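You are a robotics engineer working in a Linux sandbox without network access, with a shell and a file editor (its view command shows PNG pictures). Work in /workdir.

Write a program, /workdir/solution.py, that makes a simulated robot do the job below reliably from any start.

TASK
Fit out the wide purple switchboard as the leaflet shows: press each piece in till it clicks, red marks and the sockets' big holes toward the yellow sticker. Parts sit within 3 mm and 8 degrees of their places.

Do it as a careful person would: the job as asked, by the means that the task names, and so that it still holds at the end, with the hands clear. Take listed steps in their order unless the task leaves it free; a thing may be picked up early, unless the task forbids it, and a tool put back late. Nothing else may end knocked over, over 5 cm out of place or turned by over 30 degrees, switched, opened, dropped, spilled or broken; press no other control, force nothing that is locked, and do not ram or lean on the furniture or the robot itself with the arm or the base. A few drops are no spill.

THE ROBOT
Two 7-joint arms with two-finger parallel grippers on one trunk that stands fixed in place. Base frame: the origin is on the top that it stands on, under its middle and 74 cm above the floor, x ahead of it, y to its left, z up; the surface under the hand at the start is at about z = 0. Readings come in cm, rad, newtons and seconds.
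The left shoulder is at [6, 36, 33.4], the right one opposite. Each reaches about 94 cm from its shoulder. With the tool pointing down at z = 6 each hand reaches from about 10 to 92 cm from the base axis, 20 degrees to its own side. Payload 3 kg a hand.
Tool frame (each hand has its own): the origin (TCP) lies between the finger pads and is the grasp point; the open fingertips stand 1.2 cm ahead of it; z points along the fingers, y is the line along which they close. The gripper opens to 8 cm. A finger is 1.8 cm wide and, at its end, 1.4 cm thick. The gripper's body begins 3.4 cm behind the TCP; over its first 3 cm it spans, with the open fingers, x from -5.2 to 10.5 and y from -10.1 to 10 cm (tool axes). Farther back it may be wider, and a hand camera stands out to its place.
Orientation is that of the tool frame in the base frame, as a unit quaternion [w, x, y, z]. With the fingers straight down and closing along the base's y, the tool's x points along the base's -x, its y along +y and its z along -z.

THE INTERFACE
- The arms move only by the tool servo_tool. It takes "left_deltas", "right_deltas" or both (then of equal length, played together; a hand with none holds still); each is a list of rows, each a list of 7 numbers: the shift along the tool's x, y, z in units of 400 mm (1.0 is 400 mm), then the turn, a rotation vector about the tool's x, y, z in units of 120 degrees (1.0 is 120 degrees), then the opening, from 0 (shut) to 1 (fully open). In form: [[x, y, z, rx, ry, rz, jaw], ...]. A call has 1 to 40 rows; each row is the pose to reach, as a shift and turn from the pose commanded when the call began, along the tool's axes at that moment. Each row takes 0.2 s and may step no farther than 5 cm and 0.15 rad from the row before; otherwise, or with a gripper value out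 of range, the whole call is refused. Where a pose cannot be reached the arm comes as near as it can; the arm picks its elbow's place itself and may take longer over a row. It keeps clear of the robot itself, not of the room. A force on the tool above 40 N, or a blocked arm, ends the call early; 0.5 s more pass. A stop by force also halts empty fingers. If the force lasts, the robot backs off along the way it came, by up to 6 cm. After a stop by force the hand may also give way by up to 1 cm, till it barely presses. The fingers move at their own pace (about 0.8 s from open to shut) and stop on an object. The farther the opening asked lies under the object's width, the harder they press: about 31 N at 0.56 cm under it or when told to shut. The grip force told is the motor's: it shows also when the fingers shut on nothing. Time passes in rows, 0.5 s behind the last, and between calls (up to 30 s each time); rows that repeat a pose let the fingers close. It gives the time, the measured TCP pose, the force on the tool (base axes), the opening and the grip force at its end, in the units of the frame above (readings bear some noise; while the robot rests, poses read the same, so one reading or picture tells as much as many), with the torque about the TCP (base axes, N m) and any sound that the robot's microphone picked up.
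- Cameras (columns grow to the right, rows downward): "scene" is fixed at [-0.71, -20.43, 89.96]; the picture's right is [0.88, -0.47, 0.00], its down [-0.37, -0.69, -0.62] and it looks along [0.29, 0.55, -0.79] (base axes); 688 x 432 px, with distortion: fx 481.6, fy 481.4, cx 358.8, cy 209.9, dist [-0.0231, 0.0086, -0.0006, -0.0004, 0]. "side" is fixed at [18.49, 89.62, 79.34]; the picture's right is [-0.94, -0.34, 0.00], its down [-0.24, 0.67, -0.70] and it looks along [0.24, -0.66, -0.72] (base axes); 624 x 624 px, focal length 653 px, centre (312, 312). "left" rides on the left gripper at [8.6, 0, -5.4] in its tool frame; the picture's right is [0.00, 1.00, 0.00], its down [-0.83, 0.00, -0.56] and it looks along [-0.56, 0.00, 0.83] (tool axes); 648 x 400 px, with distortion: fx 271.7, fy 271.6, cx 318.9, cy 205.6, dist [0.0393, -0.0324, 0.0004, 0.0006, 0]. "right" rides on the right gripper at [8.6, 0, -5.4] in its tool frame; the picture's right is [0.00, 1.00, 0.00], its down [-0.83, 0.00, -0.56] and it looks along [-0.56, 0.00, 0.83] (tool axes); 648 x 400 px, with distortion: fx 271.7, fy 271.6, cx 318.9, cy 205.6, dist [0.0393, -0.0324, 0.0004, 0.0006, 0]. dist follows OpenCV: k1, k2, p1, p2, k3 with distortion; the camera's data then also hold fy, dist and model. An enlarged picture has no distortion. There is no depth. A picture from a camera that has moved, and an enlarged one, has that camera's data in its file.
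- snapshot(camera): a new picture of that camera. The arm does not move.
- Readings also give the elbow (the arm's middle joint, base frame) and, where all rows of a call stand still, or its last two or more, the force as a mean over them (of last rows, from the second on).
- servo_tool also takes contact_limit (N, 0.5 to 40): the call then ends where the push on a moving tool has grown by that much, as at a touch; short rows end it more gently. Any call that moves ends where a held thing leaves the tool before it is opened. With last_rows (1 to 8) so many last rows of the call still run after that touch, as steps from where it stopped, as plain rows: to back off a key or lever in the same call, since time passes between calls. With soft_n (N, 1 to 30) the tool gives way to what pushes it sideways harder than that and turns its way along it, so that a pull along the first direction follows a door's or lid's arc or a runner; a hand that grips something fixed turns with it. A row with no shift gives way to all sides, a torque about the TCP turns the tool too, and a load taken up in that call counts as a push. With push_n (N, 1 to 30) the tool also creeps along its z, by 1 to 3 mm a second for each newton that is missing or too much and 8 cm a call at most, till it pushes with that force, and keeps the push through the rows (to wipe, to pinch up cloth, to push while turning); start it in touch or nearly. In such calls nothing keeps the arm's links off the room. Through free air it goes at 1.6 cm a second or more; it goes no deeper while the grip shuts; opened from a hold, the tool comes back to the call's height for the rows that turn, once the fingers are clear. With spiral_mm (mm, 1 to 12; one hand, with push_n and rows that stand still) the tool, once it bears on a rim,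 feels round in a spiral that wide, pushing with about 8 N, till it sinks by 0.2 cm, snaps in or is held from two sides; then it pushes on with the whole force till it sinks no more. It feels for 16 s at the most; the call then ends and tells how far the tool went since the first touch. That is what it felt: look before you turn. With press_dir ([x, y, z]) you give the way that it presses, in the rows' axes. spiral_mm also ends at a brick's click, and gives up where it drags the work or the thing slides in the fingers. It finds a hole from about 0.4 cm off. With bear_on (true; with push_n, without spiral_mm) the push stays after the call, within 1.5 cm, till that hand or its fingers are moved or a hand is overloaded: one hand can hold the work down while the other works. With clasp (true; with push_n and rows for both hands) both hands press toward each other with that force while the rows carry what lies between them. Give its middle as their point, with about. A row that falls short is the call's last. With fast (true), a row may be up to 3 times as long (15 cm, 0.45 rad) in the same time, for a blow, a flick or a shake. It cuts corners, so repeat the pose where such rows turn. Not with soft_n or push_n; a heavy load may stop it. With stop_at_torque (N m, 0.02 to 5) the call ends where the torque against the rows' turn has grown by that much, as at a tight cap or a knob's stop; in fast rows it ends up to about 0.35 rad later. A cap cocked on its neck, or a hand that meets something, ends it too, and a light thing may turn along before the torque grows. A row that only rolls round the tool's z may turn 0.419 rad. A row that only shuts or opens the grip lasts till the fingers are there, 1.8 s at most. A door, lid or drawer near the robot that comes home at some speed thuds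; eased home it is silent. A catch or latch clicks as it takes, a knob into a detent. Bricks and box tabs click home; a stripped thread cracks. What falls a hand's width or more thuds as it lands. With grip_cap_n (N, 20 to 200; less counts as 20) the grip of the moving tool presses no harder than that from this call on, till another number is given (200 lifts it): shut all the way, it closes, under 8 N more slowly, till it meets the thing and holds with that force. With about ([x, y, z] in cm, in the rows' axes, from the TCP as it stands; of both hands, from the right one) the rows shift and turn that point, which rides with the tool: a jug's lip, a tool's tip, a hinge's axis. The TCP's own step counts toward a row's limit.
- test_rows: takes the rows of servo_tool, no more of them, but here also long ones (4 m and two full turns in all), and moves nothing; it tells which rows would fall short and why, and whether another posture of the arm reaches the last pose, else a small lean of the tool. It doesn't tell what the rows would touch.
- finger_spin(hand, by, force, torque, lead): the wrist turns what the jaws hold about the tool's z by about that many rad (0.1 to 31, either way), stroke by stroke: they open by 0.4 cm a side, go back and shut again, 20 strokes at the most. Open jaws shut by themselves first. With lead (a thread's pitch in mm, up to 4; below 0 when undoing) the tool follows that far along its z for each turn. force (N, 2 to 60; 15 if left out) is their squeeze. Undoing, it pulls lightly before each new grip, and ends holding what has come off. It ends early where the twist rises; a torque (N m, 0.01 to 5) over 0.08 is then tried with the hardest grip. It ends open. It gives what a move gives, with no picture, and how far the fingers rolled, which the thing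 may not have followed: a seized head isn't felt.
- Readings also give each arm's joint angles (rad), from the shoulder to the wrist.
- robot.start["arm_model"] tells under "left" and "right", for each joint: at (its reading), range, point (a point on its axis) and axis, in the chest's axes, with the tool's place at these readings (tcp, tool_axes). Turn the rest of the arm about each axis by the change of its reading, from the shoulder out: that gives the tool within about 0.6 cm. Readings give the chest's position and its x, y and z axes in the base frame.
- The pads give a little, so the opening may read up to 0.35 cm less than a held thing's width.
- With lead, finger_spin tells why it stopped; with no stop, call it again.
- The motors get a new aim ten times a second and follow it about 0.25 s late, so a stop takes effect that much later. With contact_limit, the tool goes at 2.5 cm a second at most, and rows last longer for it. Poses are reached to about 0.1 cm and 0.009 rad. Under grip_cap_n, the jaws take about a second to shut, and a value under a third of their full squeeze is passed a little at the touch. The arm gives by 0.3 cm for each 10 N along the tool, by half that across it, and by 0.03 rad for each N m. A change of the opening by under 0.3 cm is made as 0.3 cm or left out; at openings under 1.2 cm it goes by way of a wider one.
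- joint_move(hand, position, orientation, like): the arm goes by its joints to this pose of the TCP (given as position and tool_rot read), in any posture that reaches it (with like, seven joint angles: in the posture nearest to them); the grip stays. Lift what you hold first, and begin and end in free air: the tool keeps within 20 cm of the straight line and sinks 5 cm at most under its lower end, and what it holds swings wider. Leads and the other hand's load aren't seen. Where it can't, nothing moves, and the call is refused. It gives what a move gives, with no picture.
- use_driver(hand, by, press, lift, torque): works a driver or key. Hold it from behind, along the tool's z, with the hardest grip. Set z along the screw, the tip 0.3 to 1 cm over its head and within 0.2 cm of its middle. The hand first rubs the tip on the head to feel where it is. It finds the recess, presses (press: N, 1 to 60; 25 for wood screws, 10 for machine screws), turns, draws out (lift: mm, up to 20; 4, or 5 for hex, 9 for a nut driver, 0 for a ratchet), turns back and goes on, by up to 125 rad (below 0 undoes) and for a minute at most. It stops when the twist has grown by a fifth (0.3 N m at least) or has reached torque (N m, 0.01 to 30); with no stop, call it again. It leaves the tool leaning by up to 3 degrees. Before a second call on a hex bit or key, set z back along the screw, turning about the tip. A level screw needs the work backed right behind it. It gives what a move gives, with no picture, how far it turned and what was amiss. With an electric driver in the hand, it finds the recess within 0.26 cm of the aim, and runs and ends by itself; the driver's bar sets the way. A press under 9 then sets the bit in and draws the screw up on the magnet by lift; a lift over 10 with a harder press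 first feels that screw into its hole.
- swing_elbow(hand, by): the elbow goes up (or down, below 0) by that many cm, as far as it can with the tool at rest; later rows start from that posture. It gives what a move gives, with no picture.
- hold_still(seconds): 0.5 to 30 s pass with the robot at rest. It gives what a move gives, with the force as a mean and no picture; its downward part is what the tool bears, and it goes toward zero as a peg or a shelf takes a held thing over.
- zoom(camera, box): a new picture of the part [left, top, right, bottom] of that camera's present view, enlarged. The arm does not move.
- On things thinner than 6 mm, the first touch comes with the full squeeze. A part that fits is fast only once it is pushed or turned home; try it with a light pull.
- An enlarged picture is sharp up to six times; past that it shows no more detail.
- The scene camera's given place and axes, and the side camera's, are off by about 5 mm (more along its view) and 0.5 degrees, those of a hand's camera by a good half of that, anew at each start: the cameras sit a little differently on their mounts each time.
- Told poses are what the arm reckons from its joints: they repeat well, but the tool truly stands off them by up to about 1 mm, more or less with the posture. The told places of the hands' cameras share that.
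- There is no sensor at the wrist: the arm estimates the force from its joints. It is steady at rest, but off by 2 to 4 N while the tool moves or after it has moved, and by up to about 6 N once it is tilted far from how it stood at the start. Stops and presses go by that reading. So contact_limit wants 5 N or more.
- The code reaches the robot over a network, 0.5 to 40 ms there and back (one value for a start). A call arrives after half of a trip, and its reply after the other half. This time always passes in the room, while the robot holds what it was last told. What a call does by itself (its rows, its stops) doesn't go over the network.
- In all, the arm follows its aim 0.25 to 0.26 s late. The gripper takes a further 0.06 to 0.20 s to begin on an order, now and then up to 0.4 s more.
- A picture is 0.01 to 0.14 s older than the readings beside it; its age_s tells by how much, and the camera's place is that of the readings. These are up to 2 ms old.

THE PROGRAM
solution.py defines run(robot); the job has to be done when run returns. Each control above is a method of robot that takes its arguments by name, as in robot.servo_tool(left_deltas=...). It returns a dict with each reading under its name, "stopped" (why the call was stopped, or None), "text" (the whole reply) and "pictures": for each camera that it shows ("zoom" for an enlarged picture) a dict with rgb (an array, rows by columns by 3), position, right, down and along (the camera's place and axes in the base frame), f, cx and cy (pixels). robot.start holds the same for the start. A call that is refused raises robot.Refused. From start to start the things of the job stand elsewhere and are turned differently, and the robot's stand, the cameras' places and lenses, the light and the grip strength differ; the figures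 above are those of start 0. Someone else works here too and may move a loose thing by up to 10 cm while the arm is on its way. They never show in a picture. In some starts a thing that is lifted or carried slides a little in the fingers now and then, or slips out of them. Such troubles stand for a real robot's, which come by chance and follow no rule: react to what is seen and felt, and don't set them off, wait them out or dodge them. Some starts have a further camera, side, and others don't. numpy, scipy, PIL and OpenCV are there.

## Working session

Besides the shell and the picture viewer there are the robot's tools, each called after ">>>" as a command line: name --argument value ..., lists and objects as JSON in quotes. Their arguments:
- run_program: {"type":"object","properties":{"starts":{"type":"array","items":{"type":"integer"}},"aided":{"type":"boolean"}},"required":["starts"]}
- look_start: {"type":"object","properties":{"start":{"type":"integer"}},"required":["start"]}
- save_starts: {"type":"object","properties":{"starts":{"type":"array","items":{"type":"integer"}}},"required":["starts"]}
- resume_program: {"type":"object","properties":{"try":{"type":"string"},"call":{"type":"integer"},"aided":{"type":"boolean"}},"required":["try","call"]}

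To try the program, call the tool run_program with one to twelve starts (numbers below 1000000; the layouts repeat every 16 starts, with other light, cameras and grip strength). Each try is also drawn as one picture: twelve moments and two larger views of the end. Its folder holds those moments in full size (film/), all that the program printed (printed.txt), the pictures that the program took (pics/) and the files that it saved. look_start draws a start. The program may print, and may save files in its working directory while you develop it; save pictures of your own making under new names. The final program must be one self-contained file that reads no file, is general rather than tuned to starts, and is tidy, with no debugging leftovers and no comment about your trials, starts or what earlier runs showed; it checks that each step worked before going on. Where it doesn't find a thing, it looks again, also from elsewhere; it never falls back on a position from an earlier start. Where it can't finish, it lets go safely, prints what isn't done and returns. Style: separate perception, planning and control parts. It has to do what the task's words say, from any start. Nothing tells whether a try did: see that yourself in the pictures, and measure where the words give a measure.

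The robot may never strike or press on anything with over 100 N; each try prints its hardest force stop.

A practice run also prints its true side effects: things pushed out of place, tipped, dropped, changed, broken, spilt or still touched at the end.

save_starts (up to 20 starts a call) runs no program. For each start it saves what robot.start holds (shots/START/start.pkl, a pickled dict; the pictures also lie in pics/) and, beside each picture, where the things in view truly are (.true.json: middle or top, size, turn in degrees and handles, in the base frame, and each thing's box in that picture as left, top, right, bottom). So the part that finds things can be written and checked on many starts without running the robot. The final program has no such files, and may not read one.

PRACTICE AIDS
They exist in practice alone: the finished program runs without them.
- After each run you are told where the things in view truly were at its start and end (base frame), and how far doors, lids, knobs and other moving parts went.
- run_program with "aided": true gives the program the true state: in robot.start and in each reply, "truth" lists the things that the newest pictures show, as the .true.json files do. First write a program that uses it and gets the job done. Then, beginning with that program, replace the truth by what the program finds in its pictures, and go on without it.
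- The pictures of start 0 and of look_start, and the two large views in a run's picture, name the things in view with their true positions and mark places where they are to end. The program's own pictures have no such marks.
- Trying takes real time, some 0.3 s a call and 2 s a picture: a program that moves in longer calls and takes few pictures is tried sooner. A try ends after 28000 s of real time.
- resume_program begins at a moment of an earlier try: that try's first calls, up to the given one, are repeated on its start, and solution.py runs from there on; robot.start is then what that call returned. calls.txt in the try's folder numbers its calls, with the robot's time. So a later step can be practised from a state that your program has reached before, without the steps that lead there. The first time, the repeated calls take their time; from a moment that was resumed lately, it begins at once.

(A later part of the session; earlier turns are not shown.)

View /tmp/a.png

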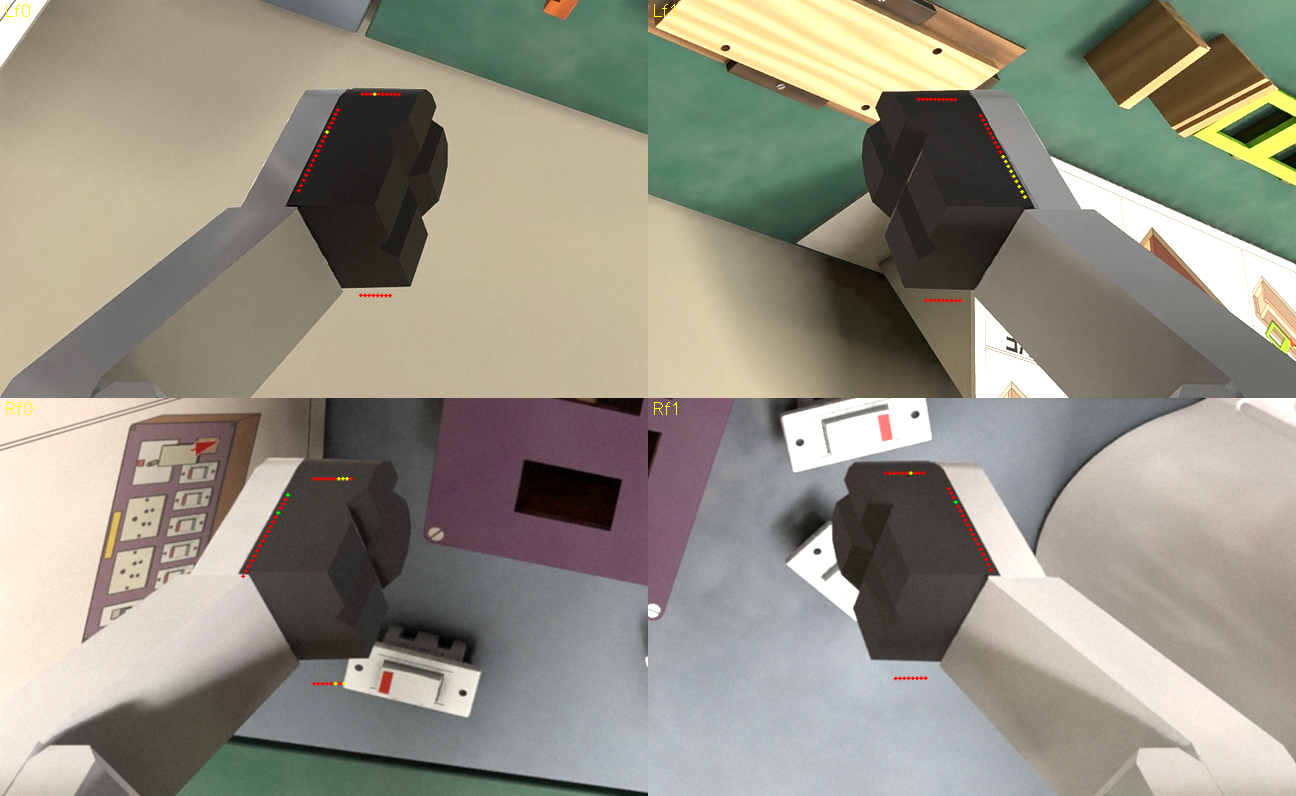

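```bash
cd /workdir; ls; ls src dev; cat src/a_geometry.py src/b_shapes.py
```

```text
dev
pics
runs
shots
show.py
solution.py
src
start0
dev:
base.py
cal.py
geo1.py
k1.py
k2.py
k3.py
kin.py
lib.py
mont.py
mount0.pkl
truth.py

src:
a_geometry.py
b_shapes.py
c_vision.py
"""Fits out the wide purple switchboard in the order of its leaflet.

The file has five parts: geometry, the shapes of the things, perception, planning and control.
Lengths are in cm, angles in rad, and poses are 4 x 4 matrices in the base frame unless named otherwise.
"""
import itertools
from dataclasses import dataclass, field

import cv2
import numpy as np
from scipy.ndimage import gaussian_filter1d
from scipy.spatial.transform import Rotation

# ======================================================================================================
# Geometry
# ======================================================================================================

X, Y, Z = np.eye(3)
DEG = np.pi / 180


def rot(axis, angle):
    """Rotation matrices about coordinate axis 0, 1 or 2; angle may be an array."""
    angle = np.asarray(angle, float)
    i, j = (axis + 1) % 3, (axis + 2) % 3
    matrix = np.zeros(angle.shape + (3, 3))
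    matrix[..., axis, axis] = 1
    matrix[..., i, i] = matrix[..., j, j] = np.cos(angle)
    matrix[..., j, i] = np.sin(angle)
    matrix[..., i, j] = -np.sin(angle)
    return matrix


def pose(point=(0, 0, 0), turn=np.eye(3)):
    matrix = np.eye(4)
    matrix[:3, :3], matrix[:3, 3] = turn, point
    return matrix


def level(point, yaw):
    return pose(point, rot(2, yaw))


def raised(frame, height):
    return pose(Z * height) @ frame


def inverse(frame):
    return pose(-frame[:3, :3].T @ frame[:3, 3], frame[:3, :3].T)


def carry(frame, points):
    return np.asarray(points) @ frame[:3, :3].T + frame[:3, 3]


def unit(vectors):
    return vectors / np.maximum(np.linalg.norm(vectors, axis=-1, keepdims=True), 1e-12)


def rotvec(turn):
    return Rotation.from_matrix(turn).as_rotvec()


def turned(vector):
    return Rotation.from_rotvec(vector).as_matrix()


def yaw_of(frame):
    return np.arctan2(frame[1, 0] - frame[0, 1], frame[0, 0] + frame[1, 1])


def tilt_of(frame):
    return np.arccos(np.clip(frame[2, 2], -1, 1))


def apart(a, b):
    """Distance and angle between two poses."""
    return np.linalg.norm(a[:3, 3] - b[:3, 3]), np.linalg.norm(rotvec(a[:3, :3].T @ b[:3, :3]))


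def span(reach, step):
    """Evenly spaced values from -reach to reach, with zero among them."""
    count = int(round(reach / step))
    return np.arange(-count, count + 1) * step


def grid(*axes):
    return np.stack(np.meshgrid(*axes, indexing="ij"), -1).reshape(-1, len(axes)).astype(float)


def downward(yaw, pitch=0.0):
    """Tool orientation with the fingers down; a positive pitch lifts the hand's camera."""
    return rot(2, yaw) @ rot(1, pitch) @ np.diag([-1.0, 1.0, -1.0])


# ======================================================================================================
# The shapes of the things
# ======================================================================================================

# A tint weighs red, green and blue so that a surface scores higher than what usually lies around it.
PALE = np.array([-0.2, 1.0, -0.1])
DARK = np.array([-0.3, -0.4, -0.3])
RED = np.array([1.0, -1.0, 0.0])
BLUE = np.array([-1.0, 0.0, 1.0])
PURPLE = np.array([0.3, -1.0, 0.8])
YELLOW = np.array([0.5, 0.5, -1.0])


class Shape:
    """A rigid thing as boxes, which hide and block, and as samples along the edges that a picture shows."""

    def __init__(self):
        self.boxes = np.zeros((0, 2, 3))
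        self.edges = np.zeros((0, 19))

    def edge(self, point, along, faces, tint, radius=0.0, printed=False, weight=1.0):
        """One sample: faces are the normals of the two faces that meet there, radius is their rounding."""
        row = np.r_[point, along, faces[0], faces[1], tint, radius, printed, weight, len(self.boxes)]
        self.edges = np.vstack([self.edges, row])

    def line(self, start, end, faces, tint, step=0.25, **kind):
        start, end = np.asarray(start, float), np.asarray(end, float)
        count = max(2, int(np.linalg.norm(end - start) / step))
        for share in (np.arange(count) + 0.5) / count:
            self.edge(start + share * (end - start), unit(end - start), faces, tint, **kind)
        return self

    def solid(self, centre, size):
        self.boxes = np.concatenate([self.boxes, [[centre, np.divide(size, 2)]]])
        return self

    def box(self, size, bottom, top, tint, radius=0.1, **kind):
        centre = Z * (bottom + top) / 2
        core = np.array([size[0], size[1], top - bottom]) / 2 - radius
        for axis, s, t in itertools.product(range(3), (-1, 1), (-1, 1)):
            along, one, other = np.roll(np.eye(3), -axis, axis=0)
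            middle = centre + core * (s * one + t * other)
            if core[axis] > 0.25:
                reach = (core[axis] - 0.05) * along
                self.line(middle - reach, middle + reach, (s * one, t * other), tint, radius=radius, **kind)
        return self.solid(centre, (size[0], size[1], top - bottom))

    def cylinder(self, radius, bottom, top, tint, rounding):
        for angle in np.arange(0, 2 * np.pi, 0.18 / radius):
            out, along = rot(2, angle).T[:2]
            self.edge((radius - rounding) * out + (top - rounding) * Z, along, (out, Z), tint, rounding)
            if bottom == 0:
                self.edge(radius * out, along, (out, -Z), tint)
        for s, t in itertools.product((-1, 1), (-1, 1)):
            self.line(Z * (bottom + 0.1), Z * (top - 0.25), (s * X, t * Y), tint, step=0.15, radius=radius)
        return self.solid(Z * (bottom + top) / 2, (1.7 * radius, 1.7 * radius, top - bottom))

    def rectangle(self, centre, size, tint, hole=False, **kind):
        """A mark of this tint on a top face, or a hole in a face of this tint."""
        half = np.array([size[0], size[1], 0]) / 2
        for out in (X, Y, -X, -Y):
            along = np.cross(Z, out)
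            middle, reach = centre + half * out, 0.85 * half * along
            self.line(middle - reach, middle + reach, (-out if hole else out, Z), tint, printed=not hole, **kind)
        return self

    def bore(self, centre, radius):
        for angle in np.arange(8) * np.pi / 4:
            out, along = rot(2, angle).T[:2]
            self.edge(centre + radius * out, along, (out, Z), DARK, printed=True, weight=0.5)
        return self


PLATE = 0.35
NARROW, SQUARE = (2.7, 5.8), (5.6, 5.4)


def plated(size, top, body_tint=PALE):
    body = (2.2, 3.6) if size == NARROW else (3.8, 3.8)
    return Shape().box(body, 0, top - PLATE, body_tint).box(size, top - PLATE, top, PALE)


def socket_shape():
    shape = plated(SQUARE, 1.6).bore(np.array([0, 1.14, 1.6]), 0.28)
    for side, (x, y, radius) in itertools.product((-1, 1), ((0.86, -0.33, 0.22), (0.9, -1.18, 0.2), (2.37, 0, 0.18))):
        shape.bore(np.array([side * x, y, 1.6]), radius)
    return shape


def regulator_shape():
    shape = plated(SQUARE, 2.75, DARK).rectangle(np.array([0, 2.09, 2.76]), (0.8, 0.8), RED, step=0.15)
    return shape.cylinder(0.3, 2.75, 3.95, YELLOW, 0.1)


def holder_shape():
    return plated(NARROW, 1.7).rectangle(Z * 1.7, (1.27, 2.67), PALE, hole=True)


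def switch_shape():
    shape = plated(NARROW, 1.7).bore(np.array([0, 2.4, 1.7]), 0.195).bore(np.array([0, -2.4, 1.7]), 0.195)
    notched = (shape.edges[:, 2] < 0.2) & (abs(shape.edges[:, 4]) > 0.5) & (abs(abs(shape.edges[:, 1]) - 0.85) < 0.5)
    shape.edges = shape.edges[~notched]
    shape.rectangle(np.array([0, 1.04, 2.1]), (1.22, 0.46), RED, step=0.15)
    return shape.solid(Z * 1.9, (1.55, 2.7, 0.4))


def knob_shape():
    shape = Shape().cylinder(1.3, 0, 1.8, DARK, 0.15)
    return shape.rectangle(np.array([0, 0.72, 1.81]), (0.44, 1.04), RED, step=0.1)


def fuse_shape():
    return Shape().box((1.2, 2.6), 0, 1.3, YELLOW, 0.05, weight=0.5).box((1.8, 3.6), 1.3, 2.7, BLUE, 0.2)


@dataclass(eq=False)
class Kind:
    """A kind of part. Its frame has the origin under its middle and y toward its mark."""
    name: str
    shape: Shape
    size: tuple        # of the face that the fingers hold
    top: float         # height of that face
    sink: float        # how far the part goes into its place
    marked: bool       # whether it has a right way round
    straddle: float    # opening of the fingers that press it home
    crown: float       # height of what they press on


SOCKET = Kind("socket", socket_shape(), SQUARE, 1.6, 1.25, True, 1.6, 1.6)
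REGULATOR = Kind("regulator", regulator_shape(), SQUARE, 2.75, 2.4, True, 2.0, 2.75)
HOLDER = Kind("fuse holder", holder_shape(), NARROW, 1.7, 1.35, False, 2.6, 1.7)
SWITCH = Kind("switch", switch_shape(), NARROW, 1.7, 1.35, True, 3.3, 1.7)
BLANK = Kind("blank", plated(NARROW, 1.7), NARROW, 1.7, 1.35, False, 1.6, 1.7)
NEON = Kind("neon indicator", plated(NARROW, 1.7).box((1.9, 3.8), 1.7, 2.2, RED, 0.2), NARROW, 1.7, 1.35, False, 0, 2.2)
KNOB = Kind("knob", knob_shape(), (2.6, 2.6), 1.8, 1.1, True, 0, 1.8)
FUSE = Kind("fuse", fuse_shape(), (1.8, 3.6), 2.7, 1.3, False, 0, 2.7)

# The board's frame has its origin in the middle of its top and y toward the sticker.
BOARD_SIZE = (28.0, 16.0, 5.0)
STICKER = np.array([0, 7.07, 0.0])


@dataclass(eq=False)
class Place:
    """Where a part belongs: the middle of its underside, in the board's frame."""
    kind: Kind
    point: tuple
    on: Kind = None    # the part that takes it, if not the board itself


LEAFLET_STEPS = [
    [Place(SOCKET, (-5.1, 3, -1.25)), Place(SOCKET, (1.8, 3, -1.25))],
    [Place(REGULATOR, (9.1, 3, -2.4)), Place(HOLDER, (-10.8, 3, -1.35))],
    [Place(SWITCH, (3.6 * i, -4, -1.35)) for i in range(-2, 3)],
    [Place(BLANK, (10.8, -4, -1.35)), Place(NEON, (-10.8, -4, -1.35))],
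    [Place(KNOB, (9.1, 3, 0.45), REGULATOR), Place(FUSE, (-10.8, 3, -0.95), HOLDER)],
]
PLACES = [place for step in LEAFLET_STEPS for place in step]


def board_shape():
    shape = Shape().rectangle(STICKER, (6.02, 1.12), YELLOW, step=0.4)
    for place in PLACES:
        if place.on is None:
            size = (2.27, 3.67) if place.kind.size == NARROW else (3.87, 3.87)
            shape.rectangle(np.array([place.point[0], place.point[1], 0]), size, PURPLE, hole=True, step=0.3)
    for out in (X, Y, -X, -Y):
        half, along = np.divide(BOARD_SIZE, 2), np.cross(Z, out)
        shape.line(half * out - (half - 1) * along, half * out + (half - 1) * along, (out, Z), PURPLE, step=0.6)
    return shape.solid(-Z * BOARD_SIZE[2] / 2, BOARD_SIZE)


BOARD = board_shape()

# The leaflet leans back; its frame has the origin in the middle of its foot line and y up the sheet.
LEAFLET_SIZE, LEAFLET_SLOPE = (42.0, 32.8), 54 * DEG
LEAFLET = Shape().rectangle(Y * LEAFLET_SIZE[1] / 2, LEAFLET_SIZE, PALE, step=0.8)

# The hand, in the tool's frame.
TIP, PAD_BACK, FINGER_WIDTH, FINGER_THICKNESS, FULL_OPENING = 1.2, -0.65, 1.8, 1.4, 8.0
CAMERA_POINT, CAMERA_AIM = np.array([8.6, 0, -5.4]), np.array([-0.5616, 0, 0.8274])


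def finger_shape(opening):
    """Both fingers, with those edges of their black pads that the hand's camera sees."""
    shape = Shape()
    for side in (-1, 1):
        inner = opening / 2
        seam, heel = side * (inner + 0.88), side * (inner + 0.72)
        near, far = side * (inner + 0.2), side * (inner + 0.7)
        shape.line((0.9, seam, -0.45), (0.9, seam, 0.65), (side * Y, X), DARK, step=0.06, printed=True)
        shape.line((-0.7, heel, PAD_BACK), (0.7, heel, PAD_BACK), (side * Y, -Z), DARK, step=0.1, printed=True)
        shape.line((0.9, near, 0.85), (0.9, far, 0.85), (Z, X), DARK, step=0.05, printed=True)
        shape.line((-0.9, near, PAD_BACK), (-0.9, far, PAD_BACK), (-X, -Z), DARK, step=0.05, printed=True)
    for side in (-1, 1):
        middle = side * (opening + FINGER_THICKNESS) / 2
        shape.solid((0, middle, (TIP + PAD_BACK) / 2), (FINGER_WIDTH, FINGER_THICKNESS, TIP - PAD_BACK))
        shape.solid((0, middle + side * 0.75, -2.2), (2.1, 1.9, 3.1))
    return shape
```

```bash
cd /workdir; cat src/c_vision.py; cat dev/lib.py; cat dev/cal.py
```

```text
# ======================================================================================================
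# Perception: fitting a shape's edges to pictures
# ======================================================================================================

class View:
    """A picture and the camera that took it; mount corrects the told camera pose in its own frame."""

    def __init__(self, picture, mount=np.eye(4)):
        self.rgb = picture["rgb"].astype(np.float32)
        self.size = np.array(self.rgb.shape[1::-1])
        left, _, right = np.linalg.svd(np.array([picture["right"], picture["down"], picture["along"]]).T)
        self.told = pose(picture["position"], left @ right)
        self.focal = np.array([picture["f"], picture.get("fy", picture["f"])], float)
        self.middle = np.array([picture["cx"], picture["cy"]]) - 0.5
        self.lens = picture.get("dist")
        self.remount(mount)

    def remount(self, mount):
        self.frame = self.told @ mount
        self.eye = self.frame[:3, 3]

    def depth(self, points):
        return (points - self.eye) @ self.frame[:3, 2]

    def project(self, points):
        local = (points - self.eye) @ self.frame[:3, :3]
        flat = local[..., :2] / np.maximum(local[..., 2:], 1e-3)
        if self.lens is not None:
            k1, k2, p1, p2, k3 = self.lens
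            x, y = flat[..., 0], flat[..., 1]
            r = np.minimum(x * x + y * y, 2.5)
            bend = np.stack([2 * p1 * x * y + p2 * (r + 2 * x * x), p1 * (r + 2 * y * y) + 2 * p2 * x * y], -1)
            flat = flat * (1 + r * (k1 + r * (k2 + r * k3)))[..., None] + bend
        return flat * self.focal + self.middle

    def shows(self, points, border=3):
        pixels = self.project(points)
        return ((pixels >= border) & (pixels <= self.size - 1 - border)).all(-1) & (self.depth(points) > 1)

    def at(self, pixels, image=None):
        """Interpolated values at pixels of shape (rows, columns, 2)."""
        image = self.rgb if image is None else image
        return cv2.remap(image, pixels.astype(np.float32), None, cv2.INTER_LINEAR, borderMode=cv2.BORDER_REPLICATE)

    def colour(self, points):
        return self.at(self.project(np.atleast_2d(points))[None])[0]

    def slopes(self, blur):
        """Colour gradients along columns and rows, scaled to the relative step of a sharp edge."""
        smooth = cv2.GaussianBlur(self.rgb, (0, 0), blur)
        scale = 2.5 * np.hypot(blur, 0.8) / (smooth.mean(2, keepdims=True) + 20)
        return [cv2.Sobel(smooth, cv2.CV_32F, *order, scale=1 / 8) * scale for order in ((1, 0), (0, 1))]


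def hidden(points, eye, frame, boxes, grow):
    """Which of the points lie behind which of the boxes that ride on frame, as seen from eye."""
    back = inverse(frame)
    start, rays = carry(back, eye), carry(back, points) - carry(back, eye)
    rays = np.where(abs(rays) < 1e-9, 1e-9, rays)[:, None]
    ends = [(boxes[:, 0] + side * (boxes[:, 1] + grow) - start) / rays for side in (-1, 1)]
    enter, leave = np.minimum(*ends).max(-1), np.maximum(*ends).min(-1)
    return (enter < leave) & (enter < 1) & (leave > 0)


class Outline:
    """The samples of a shape's edges that one view can see, in the shape's frame."""

    def __init__(self, shape, frame, view, screens=()):
        eye = carry(inverse(frame), view.eye)
        point, along, one, other, tint = (shape.edges[:, 3 * i:3 * i + 3] for i in range(5))
        radius, printed, weight, owner = shape.edges[:, 15:].T
        out = unit(np.cross(along, point - eye))
        out *= np.where((out * np.where(printed[:, None], one, one + other)).sum(1) < 0, -1, 1)[:, None]
        point = point + radius[:, None] * out
        rim = ((out * one).sum(1) >= 0) & ((out * other).sum(1) >= 0)
        keep = np.where(printed, ((eye - point) * other).sum(1) > 0, rim)
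        if len(shape.boxes):
            behind = hidden(point, eye, np.eye(4), shape.boxes, -0.06)
            keep &= ~(behind & (owner[:, None] != np.arange(len(shape.boxes)))).any(1)
        for screen_frame, boxes in screens:
            keep &= ~hidden(carry(frame, point), view.eye, screen_frame, boxes, 0.08).any(1)
        self.view, self.all = view, weight[keep].sum()
        keep &= view.shows(carry(frame, point))
        self.points, self.tint, self.weight = point[keep], tint[keep], weight[keep]
        world = carry(frame, self.points)
        self.pixels = view.project(world)
        self.tangent = unit(view.project(carry(frame, self.points + 0.01 * along[keep])) - self.pixels)
        outward = view.project(carry(frame, self.points + 0.01 * out[keep])) - self.pixels
        self.normal = self.tangent[:, ::-1] * (1, -1)
        self.normal *= np.sign((self.normal * outward).sum(1))[:, None]
        self.scale = view.focal[0] / view.depth(world)

    def strength(self, step):
        """0 to 1 for colour steps (samples on the last axis but one) taken outward across the edge."""
        size = np.linalg.norm(step, axis=-1)
        return size / (size + 0.15) * np.where((step * self.tint).sum(-1) < 0, 1, 0.35)

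    def measure(self, reach):
        """Offsets in pixels to the likeliest edge within reach (cm) of each sample, and their strengths."""
        width = np.maximum(reach * self.scale, 1.5)
        steps = span(np.ceil(width.max()) + 3, 0.5)
        lines = self.pixels + steps[:, None, None] * self.normal
        profile = np.mean([self.view.at(lines + side * self.tangent) for side in range(-2, 3)], axis=0)
        slope = gaussian_filter1d(profile, 1.6, axis=0, order=1) * 2
        size = np.linalg.norm(slope, axis=-1)
        strength = self.strength(slope * 3 / (profile.mean(-1, keepdims=True) + 20))
        peaks = (size >= np.roll(size, 1, 0)) & (size > np.roll(size, -1, 0)) & (abs(steps[:, None]) <= width)
        best = (peaks * strength ** 2 * np.exp(-0.5 * (steps[:, None] / width) ** 2)).argmax(0)
        index = np.arange(len(best))
        before, here, after = size[best - 1, index], size[best, index], size[(best + 1) % len(steps), index]
        offset = steps[best] + 0.25 * (before - after) / np.minimum(before - 2 * here + after, -1e-6)
        found = peaks[best, index]
        return offset * found, strength[best, index] * found


@dataclass
class Fit:
    frame: np.ndarray
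    support: float      # share of the visible edges that the pictures confirm
    seen: float         # number of samples that they confirm
    spread: np.ndarray  # covariance of shift and turn


def displaced(frame, change, axes):
    """The frame shifted by change[:3] and turned about its origin by change[3:], both along axes."""
    return pose(frame[:3, 3] + axes @ change[:3], turned(axes @ change[3:]) @ frame[:3, :3])


def refine(shape, frame, views, doubt, reaches, screens=(), axes=np.eye(3), prior=None):
    """Draws the shape onto the edges near it. doubt is how far shift and turn may leave the prior."""
    prior = frame if prior is None else prior
    stiffness = np.diag(1 / np.square(doubt))
    fit = Fit(frame, 0.0, 0.0, np.linalg.inv(stiffness))
    for reach in reaches:
        outlines = [outline for outline in (Outline(shape, frame, view, screens) for view in views)
                    if len(outline.points)]
        if not outlines:
            return fit
        rows, offsets, strengths, weights, scales = [], [], [], [], []
        for outline in outlines:
            nudged = [outline.view.project(carry(displaced(frame, 1e-4 * e, axes), outline.points)) for e in np.eye(6)]
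            rows.append(((np.array(nudged) - outline.pixels) * outline.normal).sum(-1).T / 1e-4)
            offset, strength = outline.measure(reach)
            offsets.append(offset), strengths.append(strength)
            weights.append(outline.weight), scales.append(outline.scale)
        rows, offset, strength, weight, scale = map(np.concatenate, (rows, offsets, strengths, weights, scales))
        noise = np.hypot(0.3, 0.008 * scale)
        drift = np.r_[axes.T @ (frame[:3, 3] - prior[:3, 3]), axes.T @ rotvec(frame[:3, :3] @ prior[:3, :3].T)]
        change = np.zeros(6)
        for share in (1, 0.5, 0.3, 0.2, 0.2):
            miss = offset - rows @ change
            trust = weight * strength ** 2 / (1 + (miss / np.maximum(share * reach * scale, noise)) ** 2) ** 2
            normal = rows.T * (0.25 * trust / noise ** 2)
            spread = np.linalg.inv(normal @ rows + stiffness)
            change = spread @ (normal @ offset - stiffness @ drift)
        frame = displaced(frame, change, axes)
        agrees = weight * np.clip(2 * strength - 0.3, 0, 1) * (abs(offset - rows @ change) < np.hypot(0.9, 0.025 * scale))
        fit = Fit(frame, agrees.sum() / weight.sum(), agrees.sum(), spread)
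    return fit


def sweep(shape, frames, shifts, views, step, screens=(), keep=4):
    """The best few of the poses made by moving each of the frames by each of the shifts, step apart."""
    slopes = [view.slopes(np.clip(0.5 * step * view.focal[0] / max(view.depth(frames[0][:3, 3]), 5), 1, 8))
              for view in views]
    ranked = []
    for frame in frames:
        total, count = np.zeros(len(shifts)), 1e-6
        for view, (by_column, by_row) in zip(views, slopes):
            outline = Outline(shape, frame, view, screens)
            if len(outline.points):
                pixels = view.project(carry(frame, outline.points) + shifts[:, None])
                du, dv = view.at(pixels, by_column), view.at(pixels, by_row)
                across = du * outline.normal[:, :1] + dv * outline.normal[:, 1:]
                aligned = (across ** 2).sum(-1) / ((du ** 2 + dv ** 2).sum(-1) + 1e-9)
                inside = ((pixels >= 0) & (pixels < view.size)).all(-1)
                total += (outline.strength(across) * aligned ** 2 * inside) @ outline.weight
                count += outline.weight.sum()
        ranked += [(total[i] / max(count, 15), pose(shifts[i]) @ frame) for i in np.argsort(-total)[:3 * keep]]
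    best = []
    for _, frame in sorted(ranked, key=lambda entry: -entry[0]):
        gaps = [apart(frame, other) for other in best]
        if len(best) < keep and all(distance > 2.1 * step or angle > 12 * DEG for distance, angle in gaps):
            best.append(frame)
    return best

import glob,pickle,json,sys,time,os
for _f in sorted(glob.glob('/workdir/src/*.py')): exec(compile(open(_f).read(),_f,'exec'),globals())
np.set_printoptions(precision=3,suppress=True,linewidth=170)
def load(run,name):
    d=dict(pickle.load(open(f'/workdir/runs/{run}/log.pkl','rb'))[name]); d['rgb']=cv2.imread(f'/workdir/runs/{run}/{name}.png')[...,::-1]; return d
def loadpic(path):
    d={k:np.array(v) if isinstance(v,list) else v for k,v in json.load(open(path+'.json')).items()}; d['rgb']=cv2.imread(path+'.png')[...,::-1]; return d
def draw(view,items,path=None,gain=1.):
    im=np.clip(view.rgb[...,::-1]*gain,0,255).astype(np.uint8).copy()
    for it in items:
        o=Outline(it[0],it[1],view,it[2] if len(it)>2 else ())
        if not len(o.points): continue
        off,st=o.measure(.04)
        for u,f,s in zip(o.pixels,off,st):
            cv2.circle(im,(int(round(u[0]*16)),int(round(u[1]*16))),20,(0,255,0) if s>.3 and abs(f)<1 else (0,255,255) if s>.3 else (0,0,255),-1,cv2.LINE_AA,4)
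    if path: cv2.imwrite(path,im)
    return im
def desc(F): return f'{F[:3,3]} yaw {yaw_of(F)/DEG:.2f} tilt {tilt_of(F)/DEG:.2f}'
CAM=pose(CAMERA_POINT,np.array([[0,1,0],[-.8274,0,-.5616],CAMERA_AIM]).T)
from lib import *
from scipy.optimize import least_squares
def handeye(pics):
    B=level((37.7,25.7,5),-93*DEG); fits=[]
    for p in pics:
        v=View(p); f=refine(BOARD,B,[v],[1,1,1,.03,.03,.03],[.6,.5,.3,.15,.08,.05]); fits.append((v.told,inverse(v.told)@f.frame,f)); print(desc(f.frame),f.support,f.seen)
    def res(x):
        M=pose(x[:3],turned(x[3:6])); Bd=level(x[6:9],x[9]); r=[]
        for T,L,f in fits:
            F=T@M@L; r+=[*(F[:3,3]-Bd[:3,3])/.03,*rotvec(F[:3,:3]@Bd[:3,:3].T)/.001]
        return r
    r=least_squares(res,np.r_[np.zeros(6),37.7,25.7,5,-93*DEG]); print(r.x[:3],r.x[3:6]/DEG,r.x[6:9],r.x[9]/DEG,np.std(r.fun)); return pose(r.x[:3],turned(r.x[3:6]))
M={'left':handeye([load('004_start0',n) for n in 'bz0 bz1 bz2 bz3'.split()]),'right':handeye([load('006_start0',n) for n in 'bz0 bz1 bz2 bz3'.split()])}
pickle.dump(M,open('/workdir/dev/mount0.pkl','wb'))
for h,ns in(('left',['Lf0','Lf1']),('right',['Rf0','Rf1'])):
    vs=[View(load('006_start0',n),M[h]) for n in ns]; T=vs[0].told@inverse(CAM)
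    S=finger_shape(8)
    for n,v in zip(ns,vs):
        T=v.told@inverse(CAM)
        o=Outline(S,T,v); off,st=o.measure(.15); 
        for sel in [np.abs(o.points[:,0]-.9)+np.abs(abs(o.points[:,1])-4.88)<.01, abs(abs(o.points[:,1])-4.72)<.001, abs(o.points[:,2]-.85)<.001, o.points[:,0]<-.89]:
            print(n,sel.sum(),(off/o.scale)[sel][::3],st[sel].mean().round(2))
        draw(v,[(S,T)],f'/tmp/{n}.png',1.5)
```

```bash
cd /workdir; cat dev/base.py; cat dev/kin.py; cat dev/truth.py; ls runs 2>/dev/null; ls -d */ 
```

```text
import numpy as np, cv2, time, pickle
from scipy.spatial.transform import Rotation as Rot
np.set_printoptions(precision=3,suppress=True,linewidth=160)
def R_of(q): return Rot.from_quat([q[1],q[2],q[3],q[0]]).as_matrix()
def Rz(a): return Rot.from_euler('z',a,degrees=True).as_matrix()
def Ry(a): return Rot.from_euler('y',a,degrees=True).as_matrix()
def Rx(a): return Rot.from_euler('x',a,degrees=True).as_matrix()
def down(yaw,pitch=0):
    return Rz(yaw)@Ry(pitch)@np.diag([-1.,1,-1])
class X:
    def __init__(s,robot):
        s.robot=robot; s.r=robot.start; s.jaw={h:min(1,s.r[h+'_opening']/8) for h in('left','right')}; s.log={}
    def pose(s,h): return np.array(s.r[h+'_position']),R_of(s.r[h+'_tool_rot'])
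    def show(s,h,tag=''):
        r=s.r
        extra=[l for l in r['text'].split('\n') if not l.startswith(('left','right','chest','time'))]
        print(tag,h,'t',r['time'],r[h+'_position'],r[h+'_tool_rot'],'F',r[h+'_wrist_force'],'T',r[h+'_wrist_torque'],'open',r[h+'_opening'],r[h+'_gripper_force'],'q',r[h+'_joint angles'],r['stopped'],extra)
    def move(s,h,p=None,R=None,jaw=None,step=3.,hold=2,**kw):
        p0,R0=s.pose(h); p=p0 if p is None else np.array(p,float); R=R0 if R is None else R
        if jaw is not None: s.jaw[h]=jaw
        d=R0.T@(p-p0); rv=Rot.from_matrix(R0.T@R).as_rotvec()
        n=int(max(np.linalg.norm(d)/step,np.linalg.norm(rv)/.13))+1
        rows=[[*(d*min(k,n)/n/40),*(rv*min(k,n)/n/np.radians(120)),s.jaw[h]] for k in range(1,n+1+hold)]
        s.r=s.robot.servo_tool(**{h+'_deltas':[[float(v) for v in x] for x in rows]},**kw)
        s.show(h,'move' if np.linalg.norm(s.pose(h)[0]-p)<.3 else 'SHORT')
        return s.r
    def keep(s,name,p,h):
        cv2.imwrite(name+'.png',p['rgb'][...,::-1])
        d={k:v for k,v in p.items() if k!='rgb'}
        d['poses']={h:s.pose(h) for h in('left','right')}; d['cam']=h
        s.log[name]=d; pickle.dump(s.log,open('log.pkl','wb'))
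    def snap(s,c,name):
        r=s.robot.snapshot(camera=c); s.keep(name,r['pictures'][c],c); return r['pictures'][c]
    def zoom(s,c,box,name):
        r=s.robot.zoom(camera=c,box=[int(v) for v in box]); s.keep(name,r['pictures']['zoom'],c); return r['pictures']['zoom']
    def zoom_at(s,c,P,size,name):
        if c in('left','right'):
            p,R=s.pose(c); C=p+R@[8.6,0,-5.4]; M=np.array([[0,1,0],[-.8274,0,-.5616],[-.5616,0,.8274]])@R.T; f,cx,cy,W,H=271.7,318.9,205.6,648,400
        else:
            q=s.robot.start['pictures'][c]; C=q['position']; M=np.array([q['right'],q['down'],q['along']]); f,cx,cy=q['f'],q['cx'],q['cy']; H,W=q['rgb'].shape[:2]
        v=M@(np.array(P)-C); u=f*v[0]/v[2]+cx; w=f*v[1]/v[2]+cy; hh=f*size/2/v[2]; hw=hh*W/H
        return s.zoom(c,[max(0,u-hw),max(0,w-hh),min(W,u+hw),min(H,w+hh)],name)
    def lookpose(s,P,yaw,elev,dist):
        # camera looks at P from elevation elev
        R=down(yaw,elev-55.83)
        along=R@[-.5616,0,.8274]
        return np.array(P)-along*dist-R@[8.6,0,-5.4],R
import numpy as np
def rot(axis, angle):
    angle = np.asarray(angle, float)
    c, s = np.cos(angle), np.sin(angle)
    i, j = (axis + 1) % 3, (axis + 2) % 3
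    m = np.zeros(angle.shape + (3, 3))
    m[..., axis, axis] = 1
    m[..., i, i] = m[..., j, j] = c
    m[..., j, i], m[..., i, j] = s, -s
    return m
U=np.array([8.25,0,31.6]);V=np.array([-8.25,0,38.4]);Wt=np.array([-8.8,0,20.7])
LO=np.array([-2.86234,-1.72788,-2.86234,0.10472,-2.86234,-0.57596,-3.64774]);HI=np.array([2.86234,1.72788,2.86234,3.03687,2.86234,3.12414,2.07694])
SPH=[(0,0,-8,0,5.7),(0,0,-3,0,5.7),(0,0,-2,-7,5.7),(0,0,0,-12,5.7),(0,0,0,-17,5.7),
(1,0,3,0,5.7),(1,0,8,0,5.7),(1,0,2,7,5.7),(1,0,0,12,5.7),(1,0,0,17,5.7),
(2,0,0,21.6,5.7),(2,2,1,26,5.3),(2,8.2,6,31.6,5.5),(2,8.2,2,31.6,5.5),
(3,8.2,-2,31.6,5.5),(3,8.2,-6,31.6,5.5),(3,0,0,41.1,5.7),(3,2,-1,37,5.3),
(4,0,0,47,5.7),(4,0,4.5,52,5),(4,0,8,57,3.5),(4,0,9,62,3.5),(4,0,5,70,5.5),(4,0,8,70,5),
(5,0,0,70,5.3),(5,-8.8,0,66,4.8),(5,-8.8,0,71,4.8),(6,-8.8,0,77,4.6)]
SPH=np.array(SPH)
class Kin:
    def __init__(s,h):
        s.S=np.array([6,36 if h=='left' else -36,33.4]); s.sg=np.array([-1,1,-1,1,-1,1,-1] if h=='left' else [1]*7)
    def frames(s,q):
        q=np.atleast_2d(q)*s.sg; Rs=[];R=np.eye(3)
        for i in range(7):
            R=R@rot(2 if i%2==0 else 1,q[:,i]);Rs.append(R)
        E=s.S+Rs[2]@U; W=E+Rs[3]@V; T=W+Rs[5]@Wt
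        S=np.broadcast_to(s.S,E.shape)
        O=[S,S,S,E-Rs[3]@U,W-Rs[4]@(U+V),W-Rs[5]@(U+V),T-Rs[6]@(U+V+Wt)]
        return np.stack(Rs,1),np.stack(O,1),T
    def spheres(s,q):
        R,O,T=s.frames(q);k=SPH[:,0].astype(int)
        return np.einsum('nkij,kj->nki',R[:,k],SPH[:,1:4])+O[:,k]
    def ik(s,p,R,q7=None):
        if q7 is None:q7=np.linspace(LO[6],HI[6],115)
        q7=q7*s.sg[6]
        R6=R@rot(2,-q7); W=p-R6@Wt-s.S; d2=(W*W).sum(1)
        c=(d2-U@U-V@V)/(2*np.linalg.norm(U)*np.linalg.norm(V))
        out=[]
        with np.errstate(invalid='ignore'):
            q4=np.arctan2(U[0],U[2])-np.arctan2(V[0],V[2])+np.arccos(c)
            W4=rot(1,-q4)@U+V; W6=np.einsum('nji,nj->ni',R6,W)
            for sg in(1,-1):
                q6=-np.arctan2(W6[:,0],W6[:,2])+sg*np.arccos(W4[:,2]/np.hypot(W6[:,0],W6[:,2]))
                q6=(q6+1.8)%(2*np.pi)-1.8
                W5=np.einsum('nij,nj->ni',rot(1,q6),W6)
                q5=np.arctan2(0*q6,W4[:,0])-np.arctan2(W5[:,1],W5[:,0]); q5=(q5+np.pi)%(2*np.pi)-np.pi
                R3=R6@rot(1,-q6)@rot(2,-q5)@rot(1,-q4)
                for f in(1,-1):
                    q2=f*np.arccos(np.clip(R3[:,2,2],-1,1)); q1=np.arctan2(f*R3[:,1,2],f*R3[:,0,2]); q3=np.arctan2(f*R3[:,2,1],-f*R3[:,2,0])
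                    out.append(np.stack([q1,q2,q3,q4,q5,q6,q7],1)*s.sg)
            q=np.concatenate(out)
            return q[((q>LO)&(q<HI)).all(1)]
import json,glob
def things(s):
    d={}
    for f in glob.glob(f'/workdir/shots/{s}/pics/*.true.json'):
        for t in json.load(open(f))['things']: d[(t['name'],tuple(t['centre']))]=t
    return [d[k] for k in sorted(d)]
002_start0
003_start3
004_start0
005_start0
006_start0
dev/
pics/
runs/
shots/
src/
start0/
```

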